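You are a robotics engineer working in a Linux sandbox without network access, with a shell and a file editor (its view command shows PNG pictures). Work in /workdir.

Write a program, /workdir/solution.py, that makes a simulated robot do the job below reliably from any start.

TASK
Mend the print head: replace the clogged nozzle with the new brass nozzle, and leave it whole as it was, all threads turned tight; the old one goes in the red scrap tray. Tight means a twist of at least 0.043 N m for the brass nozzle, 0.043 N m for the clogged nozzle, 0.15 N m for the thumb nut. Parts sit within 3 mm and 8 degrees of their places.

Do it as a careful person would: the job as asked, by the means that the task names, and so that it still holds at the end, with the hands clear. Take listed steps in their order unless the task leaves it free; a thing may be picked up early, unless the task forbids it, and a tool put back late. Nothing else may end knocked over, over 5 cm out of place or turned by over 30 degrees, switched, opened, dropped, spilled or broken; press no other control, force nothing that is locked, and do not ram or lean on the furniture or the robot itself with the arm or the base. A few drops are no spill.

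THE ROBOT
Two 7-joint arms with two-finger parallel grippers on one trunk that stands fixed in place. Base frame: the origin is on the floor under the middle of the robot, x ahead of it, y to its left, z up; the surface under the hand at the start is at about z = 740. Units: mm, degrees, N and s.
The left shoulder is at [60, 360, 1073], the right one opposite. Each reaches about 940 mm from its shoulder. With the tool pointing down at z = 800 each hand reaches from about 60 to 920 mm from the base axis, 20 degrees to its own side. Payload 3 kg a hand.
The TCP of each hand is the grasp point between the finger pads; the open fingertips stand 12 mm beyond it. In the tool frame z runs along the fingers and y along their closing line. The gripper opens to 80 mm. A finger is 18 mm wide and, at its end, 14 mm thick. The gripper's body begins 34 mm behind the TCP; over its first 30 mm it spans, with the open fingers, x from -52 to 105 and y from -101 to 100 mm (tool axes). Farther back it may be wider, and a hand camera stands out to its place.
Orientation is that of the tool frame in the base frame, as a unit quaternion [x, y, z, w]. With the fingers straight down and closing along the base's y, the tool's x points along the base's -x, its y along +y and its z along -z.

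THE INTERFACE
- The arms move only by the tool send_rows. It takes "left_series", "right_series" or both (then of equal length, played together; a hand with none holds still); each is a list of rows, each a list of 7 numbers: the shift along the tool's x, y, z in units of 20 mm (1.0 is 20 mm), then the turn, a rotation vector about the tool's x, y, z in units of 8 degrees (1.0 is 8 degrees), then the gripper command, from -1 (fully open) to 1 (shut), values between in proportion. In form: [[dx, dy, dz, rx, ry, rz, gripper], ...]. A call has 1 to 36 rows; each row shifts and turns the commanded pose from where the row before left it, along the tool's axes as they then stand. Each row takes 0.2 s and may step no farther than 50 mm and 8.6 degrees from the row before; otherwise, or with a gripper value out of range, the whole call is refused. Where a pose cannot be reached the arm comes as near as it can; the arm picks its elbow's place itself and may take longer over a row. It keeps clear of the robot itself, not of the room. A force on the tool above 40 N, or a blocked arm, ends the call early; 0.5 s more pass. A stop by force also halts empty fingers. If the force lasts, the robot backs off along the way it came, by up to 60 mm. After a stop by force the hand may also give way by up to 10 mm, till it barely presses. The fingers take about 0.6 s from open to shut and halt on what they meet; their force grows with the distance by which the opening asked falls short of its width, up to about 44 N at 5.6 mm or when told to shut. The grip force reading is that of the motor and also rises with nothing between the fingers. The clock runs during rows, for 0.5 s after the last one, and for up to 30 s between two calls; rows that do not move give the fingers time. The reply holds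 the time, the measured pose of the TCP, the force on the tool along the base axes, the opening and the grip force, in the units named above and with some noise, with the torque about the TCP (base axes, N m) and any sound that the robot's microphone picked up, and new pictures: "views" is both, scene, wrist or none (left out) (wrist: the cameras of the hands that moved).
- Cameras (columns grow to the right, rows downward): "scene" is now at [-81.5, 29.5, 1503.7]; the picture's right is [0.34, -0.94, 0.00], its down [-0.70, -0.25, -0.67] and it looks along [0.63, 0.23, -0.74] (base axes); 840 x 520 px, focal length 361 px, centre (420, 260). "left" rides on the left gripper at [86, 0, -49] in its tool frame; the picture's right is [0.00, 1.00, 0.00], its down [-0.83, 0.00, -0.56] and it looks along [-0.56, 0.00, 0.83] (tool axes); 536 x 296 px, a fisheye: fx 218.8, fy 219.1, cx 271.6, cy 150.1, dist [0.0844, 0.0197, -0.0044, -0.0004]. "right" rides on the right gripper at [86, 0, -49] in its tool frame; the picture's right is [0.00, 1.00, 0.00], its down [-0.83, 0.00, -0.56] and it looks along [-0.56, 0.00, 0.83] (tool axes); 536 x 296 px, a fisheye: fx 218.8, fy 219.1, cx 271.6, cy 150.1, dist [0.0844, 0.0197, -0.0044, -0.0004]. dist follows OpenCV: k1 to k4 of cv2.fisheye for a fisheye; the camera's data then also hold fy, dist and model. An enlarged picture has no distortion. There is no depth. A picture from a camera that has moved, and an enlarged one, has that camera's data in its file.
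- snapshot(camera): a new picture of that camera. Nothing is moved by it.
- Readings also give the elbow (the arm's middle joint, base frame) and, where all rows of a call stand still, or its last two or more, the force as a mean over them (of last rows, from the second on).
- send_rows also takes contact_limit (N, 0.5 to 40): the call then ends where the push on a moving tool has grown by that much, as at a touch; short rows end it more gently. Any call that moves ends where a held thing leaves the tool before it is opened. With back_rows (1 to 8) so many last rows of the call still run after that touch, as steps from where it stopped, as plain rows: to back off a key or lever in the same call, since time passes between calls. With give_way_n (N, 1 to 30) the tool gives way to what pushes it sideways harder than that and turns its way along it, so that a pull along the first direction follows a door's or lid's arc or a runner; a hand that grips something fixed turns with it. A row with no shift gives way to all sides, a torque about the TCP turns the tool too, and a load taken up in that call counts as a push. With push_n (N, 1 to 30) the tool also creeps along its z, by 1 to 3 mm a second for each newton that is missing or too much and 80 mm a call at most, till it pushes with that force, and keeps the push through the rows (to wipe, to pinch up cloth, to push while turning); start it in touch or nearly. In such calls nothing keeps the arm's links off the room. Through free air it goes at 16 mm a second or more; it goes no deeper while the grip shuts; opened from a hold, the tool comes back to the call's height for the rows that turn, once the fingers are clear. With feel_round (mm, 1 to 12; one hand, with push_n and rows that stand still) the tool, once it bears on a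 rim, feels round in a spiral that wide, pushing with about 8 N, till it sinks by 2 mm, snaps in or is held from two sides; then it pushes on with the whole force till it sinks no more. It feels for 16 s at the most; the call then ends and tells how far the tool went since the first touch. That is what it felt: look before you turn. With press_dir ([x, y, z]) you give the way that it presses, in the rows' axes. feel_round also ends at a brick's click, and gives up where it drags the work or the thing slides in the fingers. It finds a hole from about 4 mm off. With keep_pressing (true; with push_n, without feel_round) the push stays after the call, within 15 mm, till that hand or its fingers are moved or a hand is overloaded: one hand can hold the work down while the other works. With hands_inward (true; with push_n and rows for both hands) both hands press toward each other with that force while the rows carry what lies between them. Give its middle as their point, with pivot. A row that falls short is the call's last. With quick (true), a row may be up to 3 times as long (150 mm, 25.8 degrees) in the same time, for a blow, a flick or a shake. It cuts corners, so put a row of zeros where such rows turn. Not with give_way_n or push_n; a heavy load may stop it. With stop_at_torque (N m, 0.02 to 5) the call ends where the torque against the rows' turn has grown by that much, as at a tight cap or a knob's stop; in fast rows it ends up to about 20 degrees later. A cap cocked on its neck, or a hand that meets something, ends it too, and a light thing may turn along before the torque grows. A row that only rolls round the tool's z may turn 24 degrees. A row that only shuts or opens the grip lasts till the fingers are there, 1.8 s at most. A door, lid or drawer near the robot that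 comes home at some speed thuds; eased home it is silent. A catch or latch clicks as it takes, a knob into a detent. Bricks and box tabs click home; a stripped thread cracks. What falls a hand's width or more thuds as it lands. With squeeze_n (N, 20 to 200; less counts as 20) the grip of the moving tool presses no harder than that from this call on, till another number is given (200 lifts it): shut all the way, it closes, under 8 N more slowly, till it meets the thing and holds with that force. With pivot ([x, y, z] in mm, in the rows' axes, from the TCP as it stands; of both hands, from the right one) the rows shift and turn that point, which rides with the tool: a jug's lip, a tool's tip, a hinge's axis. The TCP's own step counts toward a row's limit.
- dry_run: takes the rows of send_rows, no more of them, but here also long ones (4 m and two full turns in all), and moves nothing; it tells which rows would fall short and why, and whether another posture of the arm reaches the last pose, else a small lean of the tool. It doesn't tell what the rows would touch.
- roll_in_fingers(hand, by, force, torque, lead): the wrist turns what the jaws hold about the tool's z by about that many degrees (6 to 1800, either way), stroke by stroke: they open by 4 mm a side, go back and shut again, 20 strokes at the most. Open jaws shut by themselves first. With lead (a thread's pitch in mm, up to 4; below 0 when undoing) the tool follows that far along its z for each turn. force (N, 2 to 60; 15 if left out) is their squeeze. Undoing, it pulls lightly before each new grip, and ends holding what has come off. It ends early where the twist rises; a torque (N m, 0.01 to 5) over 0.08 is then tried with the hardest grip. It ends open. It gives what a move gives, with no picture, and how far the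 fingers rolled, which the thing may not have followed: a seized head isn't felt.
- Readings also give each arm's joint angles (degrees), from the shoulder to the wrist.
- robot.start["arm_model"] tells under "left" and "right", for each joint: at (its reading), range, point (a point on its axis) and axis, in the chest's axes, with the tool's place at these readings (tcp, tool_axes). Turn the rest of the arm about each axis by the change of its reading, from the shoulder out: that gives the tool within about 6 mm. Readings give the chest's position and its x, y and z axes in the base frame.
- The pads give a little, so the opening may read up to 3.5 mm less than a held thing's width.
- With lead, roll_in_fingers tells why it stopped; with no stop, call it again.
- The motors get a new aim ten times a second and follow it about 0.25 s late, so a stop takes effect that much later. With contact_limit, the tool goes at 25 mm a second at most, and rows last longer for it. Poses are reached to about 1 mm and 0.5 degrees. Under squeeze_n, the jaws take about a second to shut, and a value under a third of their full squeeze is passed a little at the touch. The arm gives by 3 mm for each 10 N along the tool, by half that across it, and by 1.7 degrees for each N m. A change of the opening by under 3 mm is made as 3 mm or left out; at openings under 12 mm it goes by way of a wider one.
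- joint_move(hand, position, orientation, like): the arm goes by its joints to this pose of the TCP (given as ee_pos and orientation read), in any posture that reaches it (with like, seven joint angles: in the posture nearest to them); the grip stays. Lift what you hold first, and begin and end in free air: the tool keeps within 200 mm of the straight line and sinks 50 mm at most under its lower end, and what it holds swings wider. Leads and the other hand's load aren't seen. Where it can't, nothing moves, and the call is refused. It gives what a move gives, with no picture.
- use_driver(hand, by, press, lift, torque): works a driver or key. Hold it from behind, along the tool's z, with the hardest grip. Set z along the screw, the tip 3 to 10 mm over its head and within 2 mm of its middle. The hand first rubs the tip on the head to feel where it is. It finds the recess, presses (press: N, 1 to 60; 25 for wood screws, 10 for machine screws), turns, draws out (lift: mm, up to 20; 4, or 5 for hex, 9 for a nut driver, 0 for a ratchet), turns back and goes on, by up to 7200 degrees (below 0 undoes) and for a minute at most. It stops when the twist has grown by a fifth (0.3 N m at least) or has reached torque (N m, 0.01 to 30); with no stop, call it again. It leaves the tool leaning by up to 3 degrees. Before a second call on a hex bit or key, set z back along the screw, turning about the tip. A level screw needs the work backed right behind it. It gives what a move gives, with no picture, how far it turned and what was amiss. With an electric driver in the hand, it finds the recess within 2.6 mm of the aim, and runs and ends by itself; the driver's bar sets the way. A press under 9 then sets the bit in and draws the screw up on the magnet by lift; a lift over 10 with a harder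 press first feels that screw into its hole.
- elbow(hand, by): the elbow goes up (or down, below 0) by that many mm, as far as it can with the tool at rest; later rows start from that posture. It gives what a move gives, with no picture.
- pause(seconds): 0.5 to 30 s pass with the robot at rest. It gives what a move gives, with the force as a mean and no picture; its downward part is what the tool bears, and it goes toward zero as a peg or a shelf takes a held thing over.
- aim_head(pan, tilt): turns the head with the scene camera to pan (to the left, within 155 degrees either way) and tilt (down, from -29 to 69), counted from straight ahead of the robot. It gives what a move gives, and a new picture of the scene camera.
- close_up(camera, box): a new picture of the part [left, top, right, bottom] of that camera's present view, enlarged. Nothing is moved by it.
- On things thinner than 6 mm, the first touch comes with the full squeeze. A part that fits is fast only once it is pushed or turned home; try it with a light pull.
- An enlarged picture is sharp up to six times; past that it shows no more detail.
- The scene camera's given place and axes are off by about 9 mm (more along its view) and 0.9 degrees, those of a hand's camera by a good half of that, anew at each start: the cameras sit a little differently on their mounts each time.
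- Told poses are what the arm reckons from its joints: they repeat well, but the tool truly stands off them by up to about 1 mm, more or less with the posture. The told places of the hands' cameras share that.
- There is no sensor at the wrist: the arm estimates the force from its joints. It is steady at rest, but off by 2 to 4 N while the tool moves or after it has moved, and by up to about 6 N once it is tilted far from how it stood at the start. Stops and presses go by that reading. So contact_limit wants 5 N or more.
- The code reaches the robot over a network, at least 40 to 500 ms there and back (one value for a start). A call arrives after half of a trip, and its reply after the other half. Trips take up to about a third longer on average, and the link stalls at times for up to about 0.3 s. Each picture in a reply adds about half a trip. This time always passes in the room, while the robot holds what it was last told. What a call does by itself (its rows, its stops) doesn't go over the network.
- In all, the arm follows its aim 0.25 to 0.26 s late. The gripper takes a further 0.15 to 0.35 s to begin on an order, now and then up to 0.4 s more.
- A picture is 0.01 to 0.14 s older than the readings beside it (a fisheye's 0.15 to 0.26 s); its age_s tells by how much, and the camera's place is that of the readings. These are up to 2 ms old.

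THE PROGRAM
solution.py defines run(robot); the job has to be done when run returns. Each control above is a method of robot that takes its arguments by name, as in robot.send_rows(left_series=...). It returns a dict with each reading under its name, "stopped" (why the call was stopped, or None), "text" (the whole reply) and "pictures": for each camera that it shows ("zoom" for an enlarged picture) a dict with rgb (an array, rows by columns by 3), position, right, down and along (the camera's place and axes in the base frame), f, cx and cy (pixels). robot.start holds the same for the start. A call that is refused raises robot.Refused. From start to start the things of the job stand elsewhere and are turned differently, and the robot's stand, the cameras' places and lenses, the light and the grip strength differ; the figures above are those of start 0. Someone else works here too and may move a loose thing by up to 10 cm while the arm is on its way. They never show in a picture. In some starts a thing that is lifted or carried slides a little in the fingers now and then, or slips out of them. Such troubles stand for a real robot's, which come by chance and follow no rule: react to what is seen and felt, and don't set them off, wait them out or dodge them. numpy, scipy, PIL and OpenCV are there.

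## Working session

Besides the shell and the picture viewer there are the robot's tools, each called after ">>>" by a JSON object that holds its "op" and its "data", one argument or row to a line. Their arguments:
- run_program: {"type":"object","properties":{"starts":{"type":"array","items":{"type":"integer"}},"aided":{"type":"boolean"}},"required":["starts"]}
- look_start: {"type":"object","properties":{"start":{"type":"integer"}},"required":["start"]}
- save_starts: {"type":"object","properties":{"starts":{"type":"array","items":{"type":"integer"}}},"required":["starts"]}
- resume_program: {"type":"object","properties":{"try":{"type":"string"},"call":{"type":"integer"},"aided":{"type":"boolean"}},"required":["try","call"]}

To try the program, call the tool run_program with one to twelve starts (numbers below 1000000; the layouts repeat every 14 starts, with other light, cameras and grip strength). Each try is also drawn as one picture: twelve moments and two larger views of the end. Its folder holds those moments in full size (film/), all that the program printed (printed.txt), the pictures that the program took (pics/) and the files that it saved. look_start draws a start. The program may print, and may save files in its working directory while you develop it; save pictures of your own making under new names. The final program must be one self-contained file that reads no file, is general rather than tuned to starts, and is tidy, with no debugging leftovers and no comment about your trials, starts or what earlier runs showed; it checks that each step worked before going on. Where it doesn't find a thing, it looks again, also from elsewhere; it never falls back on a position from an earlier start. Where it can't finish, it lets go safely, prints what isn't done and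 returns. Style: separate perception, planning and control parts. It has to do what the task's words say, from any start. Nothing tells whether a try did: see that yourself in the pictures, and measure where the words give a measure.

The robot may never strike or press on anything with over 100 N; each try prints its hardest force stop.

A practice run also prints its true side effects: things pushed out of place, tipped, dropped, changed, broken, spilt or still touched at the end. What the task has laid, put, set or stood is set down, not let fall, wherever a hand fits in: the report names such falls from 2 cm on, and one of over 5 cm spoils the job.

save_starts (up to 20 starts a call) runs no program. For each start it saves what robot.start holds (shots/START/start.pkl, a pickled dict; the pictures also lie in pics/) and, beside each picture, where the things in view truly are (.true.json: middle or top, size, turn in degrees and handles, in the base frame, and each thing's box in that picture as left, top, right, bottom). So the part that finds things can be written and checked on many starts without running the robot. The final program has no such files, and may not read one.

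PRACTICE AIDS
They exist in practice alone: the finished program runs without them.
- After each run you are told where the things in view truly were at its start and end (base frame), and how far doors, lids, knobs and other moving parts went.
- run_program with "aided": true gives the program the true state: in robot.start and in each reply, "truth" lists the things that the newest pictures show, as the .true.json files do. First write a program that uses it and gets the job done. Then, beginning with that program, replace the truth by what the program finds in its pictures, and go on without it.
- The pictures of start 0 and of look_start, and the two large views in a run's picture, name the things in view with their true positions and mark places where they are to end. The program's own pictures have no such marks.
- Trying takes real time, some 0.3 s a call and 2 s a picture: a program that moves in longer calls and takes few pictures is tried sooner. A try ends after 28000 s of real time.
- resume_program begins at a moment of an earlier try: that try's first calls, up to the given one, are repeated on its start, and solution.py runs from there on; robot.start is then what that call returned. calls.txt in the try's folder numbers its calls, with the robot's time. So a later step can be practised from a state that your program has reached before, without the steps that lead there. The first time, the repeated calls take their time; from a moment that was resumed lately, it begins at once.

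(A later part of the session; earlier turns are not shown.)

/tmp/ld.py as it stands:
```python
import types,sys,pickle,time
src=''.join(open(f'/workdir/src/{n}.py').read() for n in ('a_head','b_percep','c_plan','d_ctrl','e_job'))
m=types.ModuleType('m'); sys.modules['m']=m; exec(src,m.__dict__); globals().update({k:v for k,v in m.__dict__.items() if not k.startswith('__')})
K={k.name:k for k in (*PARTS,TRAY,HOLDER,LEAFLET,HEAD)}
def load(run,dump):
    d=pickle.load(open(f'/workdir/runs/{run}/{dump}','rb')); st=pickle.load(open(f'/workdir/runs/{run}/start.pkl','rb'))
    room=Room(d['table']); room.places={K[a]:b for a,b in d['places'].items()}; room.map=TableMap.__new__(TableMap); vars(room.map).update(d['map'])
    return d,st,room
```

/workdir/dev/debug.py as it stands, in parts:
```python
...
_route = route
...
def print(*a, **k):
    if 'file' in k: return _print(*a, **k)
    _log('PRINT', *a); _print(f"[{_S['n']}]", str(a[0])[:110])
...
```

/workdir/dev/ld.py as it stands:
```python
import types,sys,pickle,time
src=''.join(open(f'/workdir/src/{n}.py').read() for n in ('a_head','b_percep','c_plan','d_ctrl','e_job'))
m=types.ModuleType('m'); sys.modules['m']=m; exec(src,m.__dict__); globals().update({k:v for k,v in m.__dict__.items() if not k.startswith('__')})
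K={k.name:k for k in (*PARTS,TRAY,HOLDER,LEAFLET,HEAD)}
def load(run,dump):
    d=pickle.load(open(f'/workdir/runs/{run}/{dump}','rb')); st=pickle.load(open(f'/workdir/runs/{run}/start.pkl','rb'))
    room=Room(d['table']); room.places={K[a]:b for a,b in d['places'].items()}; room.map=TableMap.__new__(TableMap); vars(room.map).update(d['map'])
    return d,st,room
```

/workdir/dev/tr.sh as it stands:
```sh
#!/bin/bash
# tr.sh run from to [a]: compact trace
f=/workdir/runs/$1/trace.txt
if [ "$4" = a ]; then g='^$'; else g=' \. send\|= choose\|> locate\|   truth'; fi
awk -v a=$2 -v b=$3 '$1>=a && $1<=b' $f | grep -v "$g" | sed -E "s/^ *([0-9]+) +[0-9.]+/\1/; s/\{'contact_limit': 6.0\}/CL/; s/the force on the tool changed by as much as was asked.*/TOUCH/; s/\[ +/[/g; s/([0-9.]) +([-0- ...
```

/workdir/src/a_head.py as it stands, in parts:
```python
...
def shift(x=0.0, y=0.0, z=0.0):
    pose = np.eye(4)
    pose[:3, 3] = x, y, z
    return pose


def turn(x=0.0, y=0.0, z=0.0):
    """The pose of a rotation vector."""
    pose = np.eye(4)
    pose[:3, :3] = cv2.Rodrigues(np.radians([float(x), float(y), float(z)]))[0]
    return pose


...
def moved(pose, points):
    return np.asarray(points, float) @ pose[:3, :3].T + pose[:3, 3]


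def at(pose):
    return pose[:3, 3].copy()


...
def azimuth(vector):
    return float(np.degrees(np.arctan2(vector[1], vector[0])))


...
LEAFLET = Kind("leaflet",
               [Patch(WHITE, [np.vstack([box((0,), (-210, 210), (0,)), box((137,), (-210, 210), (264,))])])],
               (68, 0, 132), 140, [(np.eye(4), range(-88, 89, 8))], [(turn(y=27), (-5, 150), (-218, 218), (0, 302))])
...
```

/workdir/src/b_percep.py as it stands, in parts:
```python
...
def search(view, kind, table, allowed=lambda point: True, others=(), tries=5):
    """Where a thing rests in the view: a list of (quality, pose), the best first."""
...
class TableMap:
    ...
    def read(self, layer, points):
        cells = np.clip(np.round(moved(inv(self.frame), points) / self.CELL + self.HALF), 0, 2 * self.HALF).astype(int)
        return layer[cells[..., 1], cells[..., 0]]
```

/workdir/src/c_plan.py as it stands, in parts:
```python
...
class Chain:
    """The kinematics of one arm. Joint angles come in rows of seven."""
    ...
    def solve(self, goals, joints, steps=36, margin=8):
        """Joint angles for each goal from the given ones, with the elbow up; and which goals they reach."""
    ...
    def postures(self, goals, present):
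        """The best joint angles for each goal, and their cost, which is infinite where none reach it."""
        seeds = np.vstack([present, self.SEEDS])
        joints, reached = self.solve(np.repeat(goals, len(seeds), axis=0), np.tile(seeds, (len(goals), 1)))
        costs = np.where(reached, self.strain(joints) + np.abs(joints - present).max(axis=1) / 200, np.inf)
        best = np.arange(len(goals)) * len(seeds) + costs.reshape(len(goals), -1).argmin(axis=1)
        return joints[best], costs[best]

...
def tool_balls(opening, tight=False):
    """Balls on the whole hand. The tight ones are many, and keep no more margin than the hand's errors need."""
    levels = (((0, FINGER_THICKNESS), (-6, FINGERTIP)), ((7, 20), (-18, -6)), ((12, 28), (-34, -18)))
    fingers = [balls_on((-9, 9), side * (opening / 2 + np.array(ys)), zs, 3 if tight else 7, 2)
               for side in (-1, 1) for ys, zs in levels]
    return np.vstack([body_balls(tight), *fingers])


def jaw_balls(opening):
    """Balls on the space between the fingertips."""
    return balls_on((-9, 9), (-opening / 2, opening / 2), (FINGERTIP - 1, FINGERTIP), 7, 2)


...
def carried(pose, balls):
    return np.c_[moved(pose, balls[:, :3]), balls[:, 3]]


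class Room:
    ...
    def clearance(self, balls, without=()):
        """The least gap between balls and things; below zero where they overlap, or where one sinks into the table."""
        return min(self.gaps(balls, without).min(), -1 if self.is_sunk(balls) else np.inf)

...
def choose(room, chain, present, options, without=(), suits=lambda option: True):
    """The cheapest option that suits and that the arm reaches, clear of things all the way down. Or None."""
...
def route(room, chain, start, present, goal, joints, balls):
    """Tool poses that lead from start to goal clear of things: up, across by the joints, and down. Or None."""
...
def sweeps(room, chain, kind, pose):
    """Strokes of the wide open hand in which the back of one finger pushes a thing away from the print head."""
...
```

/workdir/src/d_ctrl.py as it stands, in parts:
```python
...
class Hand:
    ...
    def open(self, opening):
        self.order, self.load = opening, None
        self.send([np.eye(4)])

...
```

```bash
cd /workdir && W=200 dev/tr.sh 042_start121 196 290 | grep -v 'search\|on_seat' | head -90; ls runs/042_start121 runs/042_start124
```

```text
199   . roll l 0 {'by': -360, 'lead': -0.8, 'force': 26} [731.1 50.9 857.2] s-150 l0 w 20.2 F [0.8 1.4 -1.3] [28 48 -4 78 4 54 53]  {'fingers rolled': -360.0, 'strokes': 3}
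203   . roll l 0 {'by': -360, 'lead': -0.8, 'force': 26} [730.1 50.4 857.5] s-150 l0 w 20.2 F [1. 0.2 -0.8] [28 48 -4 78 4 54 53]  {'fingers rolled': -360.0, 'strokes': 3}
208   . roll l 0 {'by': -360, 'lead': -0.8, 'force': 26} [731.1 50.5 862.2] s-90 l0 w 11.9 F [1. 1.9 -0.9] [35 49 -15 77 14 56 108] it has come off its thread and is still held {'fingers rolled': -240
211   = in_hand pic212 clogged [-0. 0. 31.2]z[0 0 -100]y75 -> ([-0. -0.2 31.2]z[0 0 -100]y75 True)
211  > scrap
211   > set_down left <lambda> .
214    = in_hand pic215 clogged [-0. -0.2 31.2]z[0 0 -100]y75 -> ([-0. -0.1 31.2]z[0 0 -100]y75 True)
215       located [695. 277.8 740.3]z[0 0 100]y97 truth [695.0, 276.0, 751.0] -83.0 0
219    = lower left [698.3 279.8 770.2]z[-50 -29 -82]y-150 4 -> 2.18
221   = set_down  -> True
222      located [683.7 271.1 751.4]z[86 51 0]y26 truth [699.0, 279.0, 751.0] 120.0 90
222 > put_on brass
222  > pick left brass .
222   > descend left brass .
222  = pick  -> False
222  > fetch brass (left right)
222   > pick_anyhow brass (left right)
222    > pick left brass any_grips
222     > descend left brass .
222    = pick  -> False
222    > pick right brass any_grips
222     > descend right brass .
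222    = pick  -> False
222    > pick left brass tight_grips
222     > descend left brass .
222    = pick  -> False
222    > pick right brass tight_grips
222     > descend right brass .
222    = pick  -> False
222   > sweep left brass
222    > descend left brass <lambda>
226        located [767.9 -0.1 747.3]z[72 70 0]y43 truth [780.0, 12.0, 746.0] -47.0 90
228     = lower left [808.5 81.5 754.9]z[5 -2 -100]y-18 2 -> 0.29
228    = descend  -> <c-12.4 [808.5 81.5 754.9] s-18 l3 w80 q[19,61,3,53,-3,62,-177]>
231       located [765.8 -25.8 747.3]z[91 41 0]y25 truth [781.0, -19.0, 747.0] -65.0 90
231   = sweep  -> True
231   > pick_anyhow brass (left right)
231    > pick left brass any_grips
231     > descend left brass .
231    = pick  -> False
231    > pick right brass any_grips
231     > descend right brass .
232      . elbo l 0 {'by': 300} [808.9 49.3 868.1] s-18 l6 w 79.9 F [1.2 1.7 -0.4] [13 64 19 52 -20 61 -168]
236      . join l 0 {'position': '..', 'like': '..', 'orientation': '..'} [369.8 359.6 1099.6] s180 l0 w 79.9 F [1.3 -0.2 -0.4] [0 -46 0 154 0  71 0]
236      > calibrate right
239       = calibrate_on_pads pic240 -> ([-5.2 4.4 1.9 -0. -0. -0.1] 0.92)
239      ROUTE NONE
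239      > swing_over right <c7.6 [782.9 -20.3 757.3] s94 l30 w51 q[18,66,4,59,33,51,85]>
241       . join r 0 {'position': '..', 'like': '..', 'orientation': '..'} [493.7 -155.7 1040.8] s94 l30 w 51.1 F [0.8 0.4 2.6] [15 -12 2 140 39 52 78]
244         located [763.9 -26.6 747.3]z[92 39 0]y-155 truth [781.0, -19.0, 747.0] -65.0 90
250      = lower right [781.1 -21.2 757.3]z[-7 49 -87]y98 2 -> 0.55
250     = descend  -> <c7.2 [781.1 -21.2 757.3] s98 l30 w51 q[17,68,6,56,30,54,83]>
251    ! pick Setback('the jaws have missed the brass nozzle')
251   ! pick_anyhow Setback('the jaws have missed the brass nozzle')
251  ! fetch Setback('the jaws have missed the brass nozzle')
251 ! put_on Setback('the jaws have missed the brass nozzle')
251 PRINT Setback: the jaws have missed the brass nozzle
251 > back_off
253 > take_stock
253  ROUTE NONE
253  > swing_over right <c0.3 [670.9 50.2 1025.9] s-179 l0 w80 q[32,37,3,71,-2,72,34]>
255   . join r 0 {'position': '..', 'like': '..', 'orientation': '..'} [458. -92.7 1040.4] s-179 l-0 w 79.9 F [1.9 -0.7 -0.3] [27 -10 7 134 1  55 32]
258     located [694.3 274.3 740.3]z[0 0 100]y96 truth [694.0, 276.0, 751.0] -83.0 0
259     located [629.7 48.9 741.]z[0 0 100]y149 truth [628.0, 51.0, 748.0] -31.0 0
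260     located [608.4 188.6 740.8]z[0 0 100]y150 truth [608.0, 189.0, 752.0] -31.0 0
261     located [627.9 128.8 746.5]z[70 39 60]y-12 truth [634.0, 133.0, 751.0] 57.0 53
262   > find brass
263    > scan right brass [730.9 50.9 795.9] 1.50
267    = scan  -> (0.16 [689.6 19.6 747.4]z[19 -98 0]y100)
267    > scan right brass [733.4 -179.1 740.9] 2.20
271    = scan  -> (0.00 None)
271    > scan right brass [728.3 280.9 740.9] 2.20
275    = scan  -> (0.15 [689.6 70.6 747.4]z[19 -98 0]y97)
278    > scan right brass [730.4 90.9 795.9] 1.50
280    = scan  -> (0.69 [783.4 -10.2 747.4]z[-35 94 0]y115)
280     located [783.4 -10.2 747.4]z[-35 94 0]y115 truth [778.0, 7.0, 746.0] 19.0 90
281   > find clogged
285    > scan right clogged [730.9 50.9 795.9] 1.50
287    = scan  -> (0.80 [682.9 268.9 751.4]z[87 50 0]y-97)
287     located [682.9 268.9 751.4]z[87 50 0]y-97 truth [699.0, 279.0, 751.0] 120.0 90
287 > put_on brass
287  > pick left brass .
287   > descend left brass .
287  = pick  -> False
287  > fetch brass (left right)
287   > pick_anyhow brass (left right)
287    > pick left brass any_grips
287     > descend left brass .
287    = pick  -> False
287    > pick right brass any_grips
runs/042_start121:
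calls.txt
dump_108_setback.pkl
dump_239_route.pkl
dump_251_setback.pkl
dump_253_route.pkl
dump_287_setback.pkl
dump_310_setback.pkl
dump_335_setback.pkl
dump_363_setback.pkl
dump_392_setback.pkl
film
film.png
pics
printed.txt
rec.pkl
solution.py
start.pkl
trace.txt

runs/042_start124:
calls.txt
dump_202_setback.pkl
dump_210_setback.pkl
dump_218_setback.pkl
dump_226_setback.pkl
dump_234_setback.pkl
dump_242_setback.pkl
film
film.png
pics
printed.txt
rec.pkl
solution.py
start.pkl
trace.txt
```

```bash
cd /workdir && W=200 dev/tr.sh 042_start124 190 203 a | grep -v 'search\|on_seat' | head -70; grep -n 'leaflet' runs/042_start124/trace.txt | head -5 | cut -c1-250
```

```text
190    . send l 1  [697.3 149.8 773.9] s-150 l35 w 24.6 F [-1.5 -0.2 2.3]
191    . send l 6  [697.1 149.4 805.7] s-150 l35 w 24.6 F [-1.2 0.5 0.1]
191   = set_down  -> True
191   > locate left clogged
192       truth [689.0, 145.0, 750.0] yaw -61.0 tilt 90 mine [689.3 145. 750.6] tilt 90.0
192      located [673.4 135.7 750.5]z[86 51 0]y121 truth [689.0, 145.0, 750.0] -61.0 90
192 > put_on brass
192  > pick left brass .
192   > descend left brass .
192    = choose left (brass) -> None
192  = pick  -> False
192  > fetch brass (left right)
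192   > pick_anyhow brass (left right)
192    > pick left brass any_grips
192     > descend left brass .
192      = choose left (brass) -> <c5.9 [819.2 33.2 756.6] s-76 l40 w33 q[16,68,6,59,46,40,88]>
192      = choose left (brass) -> <c5.9 [819.2 33.2 756.6] s-76 l40 w33 q[16,68,6,59,46,40,88]>
193      . send l 24  [819.9 33.2 790.] s-76 l40 w 32.6 F [-3. 0.8 3.] [16 68 6 59 47 41 88]
194      . send l 1  [818.9 33.6 787.9] s-76 l40 w 32.6 F [-2.2 1.1 3.5]
195      . send l 2  [818.9 33.5 787.9] s-76 l40 w 32.6 F [-2.2 1. 3.5]
195      > locate left brass
196          truth [906.0, 33.0, 747.0] yaw -176.0 tilt 90
196       > find brass
196        = choose left -> <c0.3 [669.8 -50.6 1025.1] s-180 l0 w80 q[32,37,3,71,-2,72,35]>
197        . send l 30  [671. -51.7 1025.6] s-180 l0 w 79.8 F [0.7 0. -0.9] [33 38 2 70 -1 72 35]
198        . send l 1  [669.8 -50.6 1025.6] s-180 l0 w 79.8 F [0.9 -0.7 -0.4]
199        . send l 2  [669.8 -50.7 1025.4] s-180 l0 w 79.8 F [1. -0.6 -0.4]
200           truth [906.0, 33.0, 747.0] yaw -176.0 tilt 90
200        > scan left brass [729.8 -50.2 795.1] 1.50
202            truth [906.0, 33.0, 747.0] yaw -176.0 tilt 90 mine [905.2 37.6 746.6] tilt 90.0
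202        = scan  -> (0.65 [906.7 19.1 746.6]z[-8 100 0]y-85)
202         located [906.7 19.1 746.6]z[-8 100 0]y-85 truth [906.0, 33.0, 747.0] -176.0 90
202      = choose left (brass) -> None
202    = pick  -> False
202    > pick right brass any_grips
202     > descend right brass .
202      = choose right (brass) -> None
202    = pick  -> False
202    > pick left brass tight_grips
202     > descend left brass .
202      = choose left (brass) -> None
202    = pick  -> False
202    > pick right brass tight_grips
202     > descend right brass .
202      = choose right (brass) -> None
202    = pick  -> False
202   > sweep left brass
202    > descend left brass <lambda>
202     = choose left () (brass) -> None
202   = sweep  -> False
202   > sweep right brass
202    > descend right brass <lambda>
202     = choose right () (brass) -> None
202   = sweep  -> False
202  ! fetch Setback('no hand can get at the brass nozzle')
202 ! put_on Setback('no hand can get at the brass nozzle')
202 PRINT Setback: no hand can get at the brass nozzle
202 > back_off
202 > take_stock
202  = choose left -> <c0.0 [669.8 -50.6 1025.1] s-180 l0 w80 q[32,37,3,71,-2,72,35]>
202  > locate left tray
203      truth [691.0, 146.0, 751.0] yaw -67.0 tilt 0 mine [689.9 147.7 751.5] tilt 0.1
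203     located [689.9 147.8 740.]z[0 0 100]y113 truth [691.0, 146.0, 751.0] -67.0 0
203  > locate left duct
5:   4    5.1  = search pic4 leaflet 739.97 <lambda> -> ((0.66 [981.   80.4 740. ]z[  0   0 100]y-7) (0.66 [981.   80.2 740. ]z[  0   0 100]y-7)) 
29:  18   21.2   = search pic19 leaflet 740.14 <lambda> -> ((0.57 [950.3 -45.7 740.1]z[  0   0 100]y-6) (0.53 [952.7 -23.5 740.1]z[  0   0 100]y-6)) 
```

```bash
cd /workdir && W=200 dev/tr.sh 042_start121 287 290 a | grep -v 'search\|on_seat' | head -40; cat > /tmp/a.py <<'E'
exec(open('/workdir/dev/ld.py').read())
np.set_printoptions(precision=1,suppress=True,linewidth=200)
d,st,room=load('042_start121','dump_287_setback.pkl')
for k,p in room.places.items(): print(k.name,at(p),round(azimuth(p[:3,0])))
pose=shift(783.4,-10.2,747.4)@turn(z=110.4)@turn(y=90); room.places[NEW_NOZZLE]=pose
print(moved(pose,NEW_NOZZLE.middle))
for side in ('left','right'):
    ch=Chain(st,side); t=time.time(); S=sweeps(room,ch,NEW_NOZZLE,pose); print(side,len(S),ch.reach,time.time()-t)
    o=choose(room,ch,d['hands'][side]['joints'],S,[NEW_NOZZLE]); print(o and (o.cost,at(o.pose),at(o.target)))
    for o in sorted(S,key=lambda o:o.cost)[:5]:
        j,c=ch.postures([o.pose],d['hands'][side]['joints'])
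        print(round(o.cost,1),at(o.pose),at(o.target),o.pose[:3,2]*100,j[0],c,[round(room.clearance(carried(shift(z=r)@o.pose,tool_balls(80,True)),[NEW_NOZZLE]),1) for r in (0,30,60,112)],room.clearance(carried(o.pose,jaw_balls(80)),[NEW_NOZZLE]))
E
python /tmp/a.py
```

```text
287        truth [699.0, 279.0, 751.0] yaw 120.0 tilt 90 mine [698.9 278.1 751.4] tilt 90.0
287    = scan  -> (0.80 [682.9 268.9 751.4]z[87 50 0]y-97)
287     located [682.9 268.9 751.4]z[87 50 0]y-97 truth [699.0, 279.0, 751.0] 120.0 90
287 > put_on brass
287  > pick left brass .
287   > descend left brass .
287    = choose left (brass) -> None
287  = pick  -> False
287  > fetch brass (left right)
287   > pick_anyhow brass (left right)
287    > pick left brass any_grips
287     > descend left brass .
287      = choose left (brass) -> None
287    = pick  -> False
287    > pick right brass any_grips
287     > descend right brass .
287      = choose right (brass) -> None
287    = pick  -> False
287    > pick left brass tight_grips
287     > descend left brass .
287      = choose left (brass) -> None 3.1s
287    = pick  -> False
287    > pick right brass tight_grips
287     > descend right brass .
287      = choose right (brass) -> None 2.4s
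287    = pick  -> False
287   > sweep left brass
287    > descend left brass <lambda>
287     = choose left () (brass) -> None
287   = sweep  -> False
287   > sweep right brass
287    > descend right brass <lambda>
287     = choose right () (brass) -> None
287   = sweep  -> False
287  ! fetch Setback('no hand can get at the brass nozzle')
287 ! put_on Setback('no hand can get at the brass nozzle')
287 PRINT Setback: no hand can get at the brass nozzle
287 > back_off
287 > take_stock
287  = choose right -> <c0.0 [670.9 50.2 1025.9] s-179 l0 w80 q[31,37,4,71,-2,72,34]>
print head [730.9  50.9 740.9] 91
leaflet [949.3  74.8 740. ] -3
holder [ 733.2 -115.   740.1] 90
red scrap tray [694.3 274.3 740.3] 96
thumb nut [627.9 128.8 746.5] -12
fan duct [629.7  48.9 741. ] 149
silicone sock [608.4 188.6 740.8] 150
clogged nozzle [682.9 268.9 751.4] -97
[774.9  12.8 747.4]
left 0 713.120540958996 3.893301010131836
None
right 0 713.0808513340187 3.9656331539154053
None
```

```bash
cd /workdir && for r in runs/03[6-9]_start* runs/04[0-2]_start*; do f=$r/trace.txt; if grep -q 'any_grips\|> sweep' $f; then echo "== $r $(( ${r##*start} % 14 ))"; awk '/> pick .*(any|tight)_grips|> sweep/{w=$0} /= descend  -> </&&w!=""{split(w,a," "); print a[1],a[4],a[5],a[6],a[7],$6,$7,$8,$9,$10,$11,$12; w=""} /> pick .* \.$/{w=""} /PRINT Setback/{print "   ",$0}' $f | cut -c1-130 | head -8; fi; done 2>/dev/null | head -120
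```

```text
== runs/036_start56 0
201 pick left brass any_grips <c1.4 [585.5 57.1 756. ] s-126 l-10
242 pick left brass any_grips <c1.0 [560.4 79.4 754.6] s-151 l-0 w27
== runs/036_start57 1
180 pick left brass any_grips <c0.7 [580.5 -27.7 753.5] s73 l-0 w27
== runs/036_start63 7
189 pick left brass any_grips <c4.0 [ 652. -238.9 756.5] s106 l-20
== runs/037_start70 0
185 pick left brass any_grips <c1.0 [579.2 120. 755.6] s-143 l-10 w27
     344  883.5 PRINT Setback: the jaws have missed the thumb nut
== runs/037_start71 1
196 pick left brass any_grips <c1.2 [581.3 -27.3 753.7] s73 l-0 w29
== runs/037_start73 3
196 pick left brass any_grips <c2.9 [ 691.7 -147.5 756.4] s-176 l-20
== runs/037_start74 4
196 pick right clogged any_grips <c0.8 [630.3 -71.4 753.7] s-120 l-0 w27
228 pick right brass any_grips <c0.1 [ 802.3 -149.1 755.1] s-140 l-10
251 pick left brass any_grips <c0.5 [634.2 -14.6 755.1] s-122 l-10 w27
== runs/037_start77 7
189 pick left brass any_grips <c4.1 [ 651. -240.3 756.7] s105 l-20
== runs/037_start79 9
211 sweep left brass  <c-10.4 [806.8 79.9 754.3] s-18 l2 w80
222 pick right brass any_grips <c7.7 [784.8 -18.6 756.9] s99 l30 w51
== runs/037_start80 10
181 pick left brass any_grips <c2.2 [707.1 25. 755.6] s-136 l-10 w51
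== runs/037_start81 11
     174  520.8 PRINT Setback: Refused('it found no way there; nothing moved')
197 pick left brass any_grips <c2.1 [524.8 315.9 756. ] s104 l20
225 pick left brass any_grips <c3.7 [588.7 297.4 755. ] s-92 l-10
== runs/038_start82 12
205 pick left brass any_grips <c5.7 [818.4 32.5 756.7] s-77 l40 w33
== runs/038_start84 0
     182  547.7 PRINT Setback: the clogged nozzle has not come off its thread
     214  705.0 PRINT Setback: the clogged nozzle has not come off its thread
253 pick left brass any_grips <c1.0 [579.5 120.2 755.6] s-144 l-10 w27
== runs/038_start85 1
182 pick left brass any_grips <c1.2 [581.6 -26.7 754.1] s73 l0 w29
== runs/038_start86 2
187 pick left brass any_grips <c1.5 [765.7 26.4 754.2] s-159 l0 w27
== runs/038_start87 3
203 pick left brass any_grips <c3.0 [ 692.1 -147.3 756.8] s-172 l-20
== runs/038_start88 4
197 pick right brass any_grips <c4.0 [ 877.7 -220. 755.4] s151 l-20
== runs/038_start91 7
187 pick left brass any_grips <c4.0 [ 651.9 -239. 756.6] s106 l-20
== runs/038_start93 9
214 sweep left brass  <c-9.8 [802.8 81.4 754.4] s-15 l1 w80
225 pick right brass tight_grips <c4.3 [790.7 -30. 754.8] s5 l4 w80
== runs/039_start101 3
195 pick left brass any_grips <c2.9 [ 691.4 -147.7 756.9] s-176 l-20
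== runs/039_start102 4
201 pick right brass any_grips <c0.1 [ 802.1 -149.4 755.3] s-140 l-10
== runs/039_start82 12
194 pick left brass any_grips <c5.7 [818.4 33. 756.7] s-77 l40 w33
== runs/039_start89 5
195 pick left brass any_grips <c0.2 [658.4 113.6 755.4] s100 l-10 w27
== runs/039_start94 10
185 pick left brass any_grips <c2.2 [706.4 25.1 755.2] s-136 l-10 w51
== runs/039_start95 11
197 pick left brass any_grips <c2.1 [524.1 316.2 756.3] s105 l20 w27
== runs/039_start96 12
200 pick left brass any_grips <c5.8 [819.3 33.2 756.9] s-77 l40 w33
== runs/039_start98 0
174 pick left brass any_grips <c1.0 [579. 120. 755.1] s-143 l-10 w27
== runs/039_start99 1
192 pick left brass any_grips <c0.7 [580. -27.8 754. ] s72 l0
== runs/040_start105 7
204 pick left brass any_grips <c3.9 [ 652. -238.7 756.7] s106 l-20
== runs/040_start107 9
202 sweep left brass  <c-9.7 [802.5 80.3 754.4] s-15 l1 w80
213 pick right brass tight_grips <c1.7 [795.4 -30.7 755.1] s5 l6 w80
== runs/040_start108 10
173 pick left brass any_grips <c2.2 [707. 24.9 755.8] s-135 l-10 w51
== runs/040_start109 11
     175  538.0 PRINT Setback: Refused('it found no way there; nothing moved')
202 pick left brass any_grips <c2.1 [525.1 316.4 756.3] s105 l20 w27
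== runs/040_start110 12
188 pick left brass any_grips <c12.8 [879.8 42.3 757.6] s-32 l40 w45
     235  666.8 PRINT Setback: the left arm was stopped: stopped in row 27 (left hand): the arm was blocked (forearm on something 
     245  683.6 PRINT Setback: the left arm was stopped: stopped in row 26 (left hand): the arm was blocked; the commanded pose is
     256  702.0 PRINT Setback: the left arm was stopped: stopped in row 29 (left hand): the arm was blocked (forearm on something 
== runs/040_start112 0
171 pick left brass any_grips <c1.0 [579.9 120.6 754.9] s-143 l-10 w27
== runs/040_start113 1
178 pick left brass any_grips <c1.1 [581.7 -26.6 755.6] s66 l-10 w31
== runs/040_start115 3
203 pick left brass any_grips <c0.1 [ 618.3 -122.1 755.5] s89 l-10
== runs/041_start104 6
9 pick left nut any_grips <c8.9 [591.2 15.7 757.6] s160 l0 w39
== runs/042_start109 11
     183  540.0 PRINT Setback: Refused('it found no way there; nothing moved')
210 pick left brass any_grips <c2.1 [525. 316.5 756.2] s105 l20 w27
== runs/042_start110 12
191 pick left brass any_grips <c5.8 [819.5 33.9 757.3] s-77 l40 w33
== runs/042_start116 4
175 pick right clogged any_grips <c0.4 [ 631.7 -129.6 755.5] s-90 l-10
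201 pick right brass any_grips <c1.2 [ 717.1 -157.8 754.1] s-145 l0
== runs/042_start119 7
184 pick left brass any_grips <c4.0 [ 651.7 -238.7 756.8] s106 l-20
== runs/042_start120 8
204 pick right brass any_grips <c3.8 [ 636.3 -132.7 757.3] s-147 l30
== runs/042_start121 9
     108  283.3 PRINT Setback: the thumb nut has slipped out of the fingers
222 sweep left brass  <c-12.4 [808.5 81.5 754.9] s-18 l3 w80
231 pick right brass any_grips <c7.2 [781.1 -21.2 757.3] s98 l30 w51
     251  613.8 PRINT Setback: the jaws have missed the brass nozzle
     287  640.1 PRINT Setback: no hand can get at the brass nozzle
     310  664.8 PRINT Setback: no hand can get at the brass nozzle
     335  694.5 PRINT Setback: no hand can get at the brass nozzle
     363  724.8 PRINT Setback: no hand can get at the brass nozzle
== runs/042_start122 10
170 pick left brass any_grips <c2.2 [706.9 25.2 755.5] s-136 l-10 w51
== runs/042_start123 11
     180  488.6 PRINT Setback: Refused('it found no way there; nothing moved')
198 pick left brass any_grips <c2.1 [524.4 316.3 755.9] s104 l20 w27
== runs/042_start124 12
     202  515.9 PRINT Setback: no hand can get at the brass nozzle
     210  515.9 PRINT Setback: no hand can get at the brass nozzle
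     218  515.9 PRINT Setback: no hand can get at the brass nozzle
     226  515.9 PRINT Setback: no hand can get at the brass nozzle
```

```bash
cd /workdir && grep -n '40 N\|above\|force on the tool r\|overload' runs/042_start109/trace.txt | grep -v 'changed by as much' | cut -c1-330 | head -5; W=200 dev/tr.sh 042_start109 172 200 a | grep -v 'search\|on_seat\|truth\|locate' | head -60
```

```text
614: 332  896.5   . send l 1  [551.2 411.2 849.7] s120 l0 w 33.7 F [-0.4  1.   0.1]   the force on the tool passed its limit at 40 N (the reading {}
172   . roll l 0 {'by': -360, 'lead': -0.8, 'force': 26} [551.6 410.4 856.1] s-107 l-0 w 21.1 F [-0.3 -0.4 -0.4] [25 15 -29 138 14 29 57]  {'fingers rolled': -360.0, 'strokes': 3}
173   . send l 13  [551.2 410.4 855.8] s73 l1 w 25.0 F [-0.2 0.3 0.3] [-5 13 -1 139 -1 28 -112]
174   . send l 1  [552. 410.7 855.6] s73 l-0 w 25.0 F [-0.4 0. 0.1]
175   . send l 1  [552.2 410.5 855.8] s73 l-0 w 25.0 F [-0.5 0. 0.2]
176   . send l 1  [552.2 410.4 855.8] s73 l0 w 25.0 F [-0.3 0.1 0.7]
177   . send l 1  [551. 410.9 855.9] s73 l-0 w 25.0 F [-0.3 -0.2 0.7]
178   . roll l 0 {'by': -360, 'lead': -0.8, 'force': 26} [551.3 410.6 861.6] s-37 l0 w 12.1 F [-0.8 -0.7 -0.4] [42 18 -46 138 25 32 119] it has come off its thread and is still held {'fingers rolled':
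179   . send l 1 {'squeeze_n': 200.0} [551.3 410.6 861.6] s-37 l0 w 11.9 F [-0.9 -0.7 -0.5]
180   . send l 11  [551.6 410.2 893.1] s-37 l0 w 11.9 F [-0.8 0.7 -0.5]
181   = in_hand pic182 clogged [-0.1 0.1 31.]z[1 0 -100]y90 -> ([-0.1 0.1 31.]z[1 0 -100]y90 True)
181  > scrap
181   > set_down left <lambda> .
181    = choose left -> <c3.1 [716.3 374.6 767.8] s-120 l45 w25 q[-12,60,2,68,31,86,38]>
182    . elbo l 0 {'by': 300} [551.6 410.3 893.] s-37 l0 w 11.9 F [-0.9 0.8 -0.5] [57 17 -62 138 26 37 119]
182    ROUTE NONE
182    > swing_over left <c3.1 [716.3 374.6 767.8] s-120 l45 w25 q[-12,60,2,68,31,86,38]>
183     . send l 7  [536.5 408. 1041.1] s-37 l0 w 11.9 F [-0.9 0.5 -0.5]
183     REFUSED joint_move it found no way there; nothing moved
183    ! swing_over Refused('it found no way there; nothing moved') from_matrix(goal[:3, :3]).as_quat().tolist())
183   ! set_down Refused('it found no way there; nothing moved') from_matrix(goal[:3, :3]).as_quat().tolist())
183  ! scrap Refused('it found no way there; nothing moved') from_matrix(goal[:3, :3]).as_quat().tolist())
183 ! take_off Refused('it found no way there; nothing moved') from_matrix(goal[:3, :3]).as_quat().tolist())
183 PRINT Setback: Refused('it found no way there; nothing moved')
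183 > back_off
183 > take_stock
183  = choose left -> <c0.6 [509.3 368.3 1025.3] s-135 l-0 w80 q[-1,-14,0,141,0,53,44]>
184  . elbo l 0 {'by': 300} [537.1 408.6 1041.3] s-37 l0 w 11.9 F [-0.8 0.1 -0.6] [103 26 -114 133 27 61 117]
185  . send l 23  [508.9 368.1 1025.3] s-135 l0 w 11.9 F [-0.1 -0.7 0.6] [58 -25 -56 140 -24 57 63]
186  . send l 1  [509.1 368. 1025.3] s-135 l0 w 11.9 F [-0.1 -0.2 1.]
187  . send l 1  [509.7 368.7 1025.] s-135 l0 w 11.9 F [-0.2 -0.3 0.9]
188  . send l 1  [508.6 368.4 1024.9] s-135 l-0 w 11.9 F [0. 0. 0.4]
189  . send l 1  [509.7 368.8 1024.9] s-135 l0 w 11.9 F [-0.2 0.4 0.1]
190  . send l 2  [509.7 368.5 1024.8] s-135 l0 w 11.9 F [-0.1 0.3 0.1]
195 > take_off clogged
195  > scrap
195   > set_down left <lambda> .
195    = choose left -> <c3.1 [716.4 374.8 767.8] s-120 l45 w25 q[-12,60,1,67,31,86,38]>
196    . elbo l 0 {'by': 300} [509.5 368.2 1025.] s-135 l0 w 11.9 F [-0.9 0.7 -0.1] [40 -17 -40 140 -14 54 55]
197    . send l 16  [717. 374.8 800.5] s-120 l45 w 11.9 F [-1.2 -1. 0.2] [0 62 -18 66 47 92 32]
198    . send l 1  [716.9 374.6 800.3] s-120 l45 w 11.9 F [-1. -1.3 0.4]
199    . send l 2  [716.8 374.5 800.3] s-120 l45 w 11.9 F [-1. -1.1 0.3]
200    = in_hand pic201 clogged [-0.1 0.1 31.]z[1 0 -100]y90 -> ([-0.1 0.1 31.]z[1 0 -100]y90 True)
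```

```bash
cd /workdir && cat > /tmp/a.py <<'E'
exec(open('/workdir/dev/ld.py').read())
import glob,re
np.set_printoptions(precision=0,suppress=True,linewidth=200)
for run,dump in (('042_start109','dump_182_route.pkl'),('042_start121','dump_239_route.pkl'),('042_start121','dump_253_route.pkl')):
    d,st,room=load(run,dump); ch=Chain(st,d['side']); start,present,goal,joints,balls=d['args']
    print(run,present,joints,at(start),at(goal),'leaflet',at(room.places[LEAFLET]))
    gap=lambda p: room.clearance(carried(p,balls))
    print(' gaps',gap(start),gap(goal))
    cands=[present,ch.solve([start],[present])[0][0]]
    if '109' in run: cands.append(np.array([42,18,-46,138,25,32,119.]))
    for q in cands:
        r=route(room,ch,start,q,goal,joints,balls); print(' ',q,r and len(r))
# what do elbow calls do?
import collections
rows=[]
for f in glob.glob('/workdir/runs/03[7-9]*/trace.txt')+glob.glob('/workdir/runs/04[0-2]*/trace.txt'):
    last={}
    for l in open(f):
        m=re.search(r'\. (\w+) ([lr]) .*F \[[^\]]*\] \[([-\d ]+)\]',l)
        if m:
            q=list(map(int,m.group(3).split()))
            if m.group(1)=='elbo' and m.group(2) in last: rows.append((last[m.group(2)],q,f.split('/')[3]))
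            last[m.group(2)]=q
print(len(rows))
for a,b,f in sorted(rows,key=lambda r:r[1][1])[::max(1,len(rows)//45)]: print(f,a,'->',b)
E
python /tmp/a.py
```

```text
042_start109 [ 57.  17. -62. 138.  26.  37. 119.] [-12.  60.   2.  68.  31.  86.  38.] [552. 410. 893.] [716. 375. 800.] leaflet [643. 655. 740.]
 gaps 17.684675397120827 23.138020060890632
  [ 57.  17. -62. 138.  26.  37. 119.] None
  [ 24.   9. -29. 138.   9.  34. 111.] 21
  [ 42.  18. -46. 138.  25.  32. 119.] 21
042_start121 [ 23.  38.  16.  70. -10.  73.  38.] [18. 66.  4. 59. 33. 51. 85.] [ 671.   50. 1025.] [783. -20. 789.] leaflet [949.  75. 740.]
 gaps 163.25836090623557 -1.4641408252091999
  [ 23.  38.  16.  70. -10.  73.  38.] None
  [31. 38.  4. 70. -2. 72. 34.] None
042_start121 [17. 67.  5. 57. 31. 55. 83.] [32. 37.  3. 71. -2. 72. 34.] [781. -21. 793.] [ 671.   50. 1026.] leaflet [949.  75. 740.]
 gaps 0.09680893245173161 164.0873264279969
  [17. 67.  5. 57. 31. 55. 83.] None
  [17. 67.  5. 56. 31. 55. 83.] None
176
037_start81 [-37, -54, 31, 172, 28, 37, 1] -> [-134, -24, 135, 150, 162, 7, -124]
039_start95 [-52, -19, 49, 140, 17, 54, 21] -> [-44, -18, 42, 141, 15, 54, 32]
042_start123 [59, -26, -58, 140, -26, 57, 64] -> [41, -18, -41, 141, -14, 54, 55]
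042_start123 [-30, -14, 28, 141, 8, 52, 23] -> [-34, -16, 32, 141, 10, 53, 36]
037_start81 [-42, 7, 36, 138, -7, 36, -56] -> [-42, 7, 36, 138, -7, 36, -56]
037_start81 [-52, 8, 46, 138, -10, 37, -143] -> [-52, 8, 46, 138, -10, 36, -143]
037_start72 [7, 10, 6, 124, -2, 46, 14] -> [7, 10, 6, 124, -1, 46, 13]
037_start81 [45, 19, -48, 137, 27, 33, 119] -> [59, 18, -63, 137, 27, 38, 118]
039_start95 [46, 19, -49, 138, 27, 32, 119] -> [60, 19, -64, 138, 28, 37, 119]
040_start109 [59, 18, -63, 137, 27, 37, 119] -> [103, 26, -113, 133, 28, 61, 117]
037_start81 [-2, 8, -8, 144, 2, 29, 31] -> [3, 28, -5, 97, 3, 56, 41]
039_start98 [29, 32, -28, 127, 33, 27, 5] -> [21, 30, -22, 127, 26, 27, 9]
038_start86 [-7, 37, 34, 98, -25, 53, -62] -> [20, 32, 3, 98, -2, 50, -76]
037_start73 [51, 35, -28, 80, 17, 69, 7] -> [48, 33, -23, 81, 13, 69, 24]
039_start98 [-5, 36, 32, 98, -24, 53, -153] -> [3, 34, 23, 98, -16, 52, -157]
037_start72 [-6, 36, 34, 98, -24, 53, -63] -> [-2, 35, 29, 98, -20, 52, -65]
038_start84 [-6, 36, 33, 98, -24, 53, -63] -> [-2, 35, 29, 98, -20, 52, -65]
040_start114 [-6, 36, 33, 98, -24, 53, -63] -> [-1, 35, 28, 98, -20, 52, -66]
040_start106 [-1, 40, 34, 92, -25, 56, -59] -> [22, 35, 5, 92, -3, 53, -71]
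039_start99 [-2, 41, 35, 91, -26, 57, -59] -> [15, 36, 13, 92, -10, 53, -68]
039_start99 [2, 39, 30, 92, -22, 55, -150] -> [10, 37, 20, 92, -14, 54, -155]
038_start92 [56, 43, -36, 80, 26, 65, 86] -> [40, 38, -15, 82, 10, 61, 94]
042_start116 [-10, 42, 30, 113, -21, 29, -59] -> [5, 38, 16, 114, 0, 26, -73]
038_start92 [0, 40, 32, 91, -25, 56, -59] -> [4, 39, 27, 91, -20, 55, -62]
037_start76 [4, 45, 34, 84, -27, 59, -56] -> [21, 40, 12, 85, -9, 56, -65]
042_start118 [6, 45, 33, 83, -26, 60, -56] -> [21, 40, 12, 84, -10, 56, -65]
042_start119 [5, 45, 34, 84, -27, 59, -56] -> [20, 40, 13, 85, -10, 56, -64]
037_start79 [18, 41, 11, 103, -12, 37, -24] -> [18, 41, 12, 104, -12, 37, -24]
042_start125 [9, 43, 28, 84, -22, 58, -148] -> [16, 41, 18, 85, -14, 56, -152]
039_start97 [8, 44, 29, 84, -23, 59, -58] -> [12, 42, 24, 84, -18, 58, -61]
038_start83 [0, 48, 41, 83, -34, 61, -142] -> [10, 42, 26, 84, -21, 58, -149]
040_start110 [49, 43, -17, 105, -15, 27, -100] -> [50, 43, -18, 105, -14, 26, -100]
037_start74 [11, 45, 21, 101, -23, 34, -15] -> [17, 44, 15, 102, -14, 32, -21]
042_start110 [26, 43, 13, 102, -77, 45, -54] -> [26, 44, 12, 102, -77, 45, -54]
039_start96 [-1, 50, 36, 77, -31, 63, -130] -> [12, 45, 17, 78, -14, 60, -138]
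042_start125 [80, 51, -44, 103, -87, 47, -32] -> [56, 45, -15, 102, -103, 64, -30]
038_start93 [46, 37, -25, 92, 19, 59, -6] -> [43, 46, -20, 96, 23, 46, 12]
039_start102 [-3, 51, 40, 77, -34, 63, -149] -> [8, 46, 24, 77, -20, 61, -155]
042_start120 [6, 53, 41, 73, -35, 66, -115] -> [24, 46, 14, 75, -11, 61, -131]
040_start104 [52, 46, -12, 65, 9, 70, 40] -> [52, 46, -12, 66, 9, 70, 40]
040_start111 [81, 52, -46, 103, -86, 46, -31] -> [60, 46, -20, 101, -101, 61, -30]
038_start93 [3, 48, 31, 76, -26, 63, -63] -> [6, 47, 26, 77, -21, 61, -64]
038_start88 [-2, 51, 39, 76, -33, 64, -150] -> [7, 47, 25, 76, -20, 61, -155]
040_start110 [-2, 55, 38, 76, -35, 60, -188] -> [8, 48, 24, 77, -20, 59, -194]
037_start73 [3, 56, 41, 67, -36, 69, -146] -> [27, 49, 2, 69, -2, 63, -161]
040_start115 [6, 55, 36, 68, -32, 68, -148] -> [17, 50, 17, 68, -15, 64, -155]
038_start87 [4, 55, 38, 68, -34, 68, -147] -> [12, 51, 24, 69, -21, 64, -152]
042_start110 [5, 58, 37, 68, -35, 65, -196] -> [16, 51, 19, 69, -16, 62, -203]
039_start101 [10, 54, 30, 67, -26, 66, -60] -> [13, 52, 23, 67, -20, 65, -63]
042_start116 [20, 54, 21, 89, 67, 28, 61] -> [30, 52, 8, 88, 77, 34, 58]
042_start122 [-3, 57, 39, 65, -35, 69, -156] -> [5, 53, 24, 66, -21, 66, -161]
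037_start75 [4, 61, 37, 55, -34, 72, -154] -> [15, 56, 15, 57, -13, 69, -162]
039_start89 [4, 62, 38, 54, -34, 74, -155] -> [15, 57, 15, 55, -13, 70, -162]
039_start82 [12, 63, 38, 53, -35, 73, -147] -> [23, 58, 15, 54, -14, 70, -154]
039_start97 [26, 68, 33, 60, -33, 66, -167] -> [38, 63, 11, 61, -11, 62, -174]
042_start125 [26, 68, 32, 60, -33, 66, -166] -> [38, 63, 11, 62, -11, 61, -174]
042_start121 [8, 65, 28, 52, -29, 62, -166] -> [13, 64, 19, 52, -20, 61, -168]
038_start93 [9, 66, 27, 49, -27, 67, -164] -> [9, 66, 26, 49, -27, 67, -164]
038_start88 [22, 74, 14, 47, -43, 38, -127] -> [28, 73, 3, 48, -29, 35, -132]
```

```bash
cd /workdir && cat > /tmp/a.py <<'E'
exec(open('/workdir/dev/ld.py').read())
import glob,re
np.set_printoptions(precision=1,suppress=True,linewidth=200)
for f in sorted(glob.glob('/workdir/runs/03[5-9]*/dump_*_route.pkl')+glob.glob('/workdir/runs/04*/dump_*_route.pkl')):
    run,dump=f.split('/')[-2:]
    d,st,room=load(run,dump); ch=Chain(st,d['side']); start,present,goal,joints,balls=d['args']
    gap=lambda p: room.clearance(carried(p,balls))
    print(run,dump,present.round(),joints.round(),at(start),at(goal))
    for p in (start,goal): print('    ',np.array([gap(shift(z=r)@p) for r in range(0,130,12)]))
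E
python /tmp/a.py 2>&1 | tail -60
```

```text
037_start79 dump_233_route.pkl [28. 38.  9. 71. -6. 72. 36.] [17. 69.  5. 53. 31. 56. 83.] [ 670.6   49.9 1025.9] [785.2 -19.1 788.9]
     [164.5 176.1 187.6 199.3 211.  222.7 234.4 246.2 258.  269.8 281.6]
     [-0.  -2.  -2.  -2.   2.8  4.6 14.9 25.  35.  45.3 55.7]
037_start81 dump_173_route.pkl [ 59.  18. -63. 137.  27.  38. 118.] [-12.  60.   2.  67.  31.  86.  38.] [551.4 410.3 893.5] [717.5 372.3 801. ]
     [ 16.8  28.8  40.8  52.8  64.8  74.9  85.3  96.  107.1 118.2 129.6]
     [ 23.   30.9  40.5  50.9  61.8  73.1  84.5  96.1 105.9 111.4 117. ]
037_start81 dump_248_route.pkl [ 15.  13. -28. 157.  80.  25.  31.] [ -19.   13.   -1.  153. -150.   10. -198.] [393.9 455.7 786.1] [388.8 448.9 788.3]
     [16.8 28.7 40.7 52.6 56.5 61.4 67.9 75.6 82.7 87.4 92.4]
     [ 18.7  30.7  42.7  54.7  66.7  78.7  88.1  90.8  95.   99.9 104.6]
037_start81 dump_264_route.pkl [-134.  -24.  135.  150.  162.    7. -124.] [-15.  48.  -1.  83.  20. 113.  16.] [389.5 448.9 788.2] [560.2 416.1 877.7]
     [ 48.8  53.   59.1  66.7  75.5  84.9  92.5  94.6  98.1 102.8 107.5]
     [  8.   20.   32.   44.   56.   68.   78.   88.5  99.3 110.3 121.5]
039_start95 dump_183_route.pkl [ 60.  19. -64. 138.  28.  37. 119.] [-12.  60.   2.  67.  31.  86.  38.] [550.8 410.4 894.4] [716.4 376.  801.6]
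     [ 16.8  28.8  40.8  52.8  64.8  75.   85.4  96.1 107.1 118.3 129.7]
     [ 23.   30.9  40.4  50.9  61.8  73.1  84.5  96.1 101.9 107.4 113.1]
040_start109 dump_174_route.pkl [ 59.  18. -63. 137.  27.  37. 119.] [-12.  60.   2.  67.  31.  86.  38.] [551.6 410.7 893.8] [717.  374.4 799. ]
     [ 18.4  30.4  42.4  54.4  66.4  77.4  87.7  98.4 109.3 120.5 131.8]
     [ 22.9  30.8  40.4  50.9  61.8  73.   84.5  96.  102.6 108.1 113.7]
042_start109 dump_182_route.pkl [ 57.  17. -62. 138.  26.  37. 119.] [-12.  60.   2.  68.  31.  86.  38.] [551.6 410.3 893. ] [716.3 374.6 799.8]
     [ 17.7  29.7  41.7  53.7  65.7  76.2  86.6  97.3 108.3 119.4 130.8]
     [ 23.1  31.   40.6  51.   61.9  73.2  84.6  96.2 103.1 108.5 114.2]
042_start121 dump_239_route.pkl [ 23.  38.  16.  70. -10.  73.  38.] [18. 66.  4. 59. 33. 51. 85.] [ 671.3   50.4 1025.2] [782.9 -20.3 789.3]
     [163.3 174.8 186.4 198.  209.7 221.4 233.1 244.9 256.7 268.5 280.3]
     [-1.5 -2.  -2.  -2.   1.5  3.8 14.1 23.9 34.2 44.6 54.9]
042_start121 dump_253_route.pkl [17. 67.  5. 57. 31. 55. 83.] [32. 37.  3. 71. -2. 72. 34.] [781.3 -21.2 792.9] [ 670.9   50.2 1025.9]
     [ 0.1 -0.7 -0.7 -0.7  5.3  8.9 19.2 29.3 39.2 49.6 60. ]
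     [164.1 175.6 187.2 198.8 210.5 222.2 233.9 245.7 257.5 269.3 281.1]
042_start123 dump_179_route.pkl [ 59.  18. -63. 138.  28.  37. 119.] [-12.  60.   2.  66.  31.  87.  38.] [551.1 410.5 892.8] [720.  371.8 799.4]
     [ 17.7  29.7  41.7  53.7  65.7  76.3  86.6  97.3 108.3 119.5 130.8]
     [ 23.1  30.9  40.5  50.9  61.9  73.1  84.5  95.4 100.9 106.3 112. ]
```

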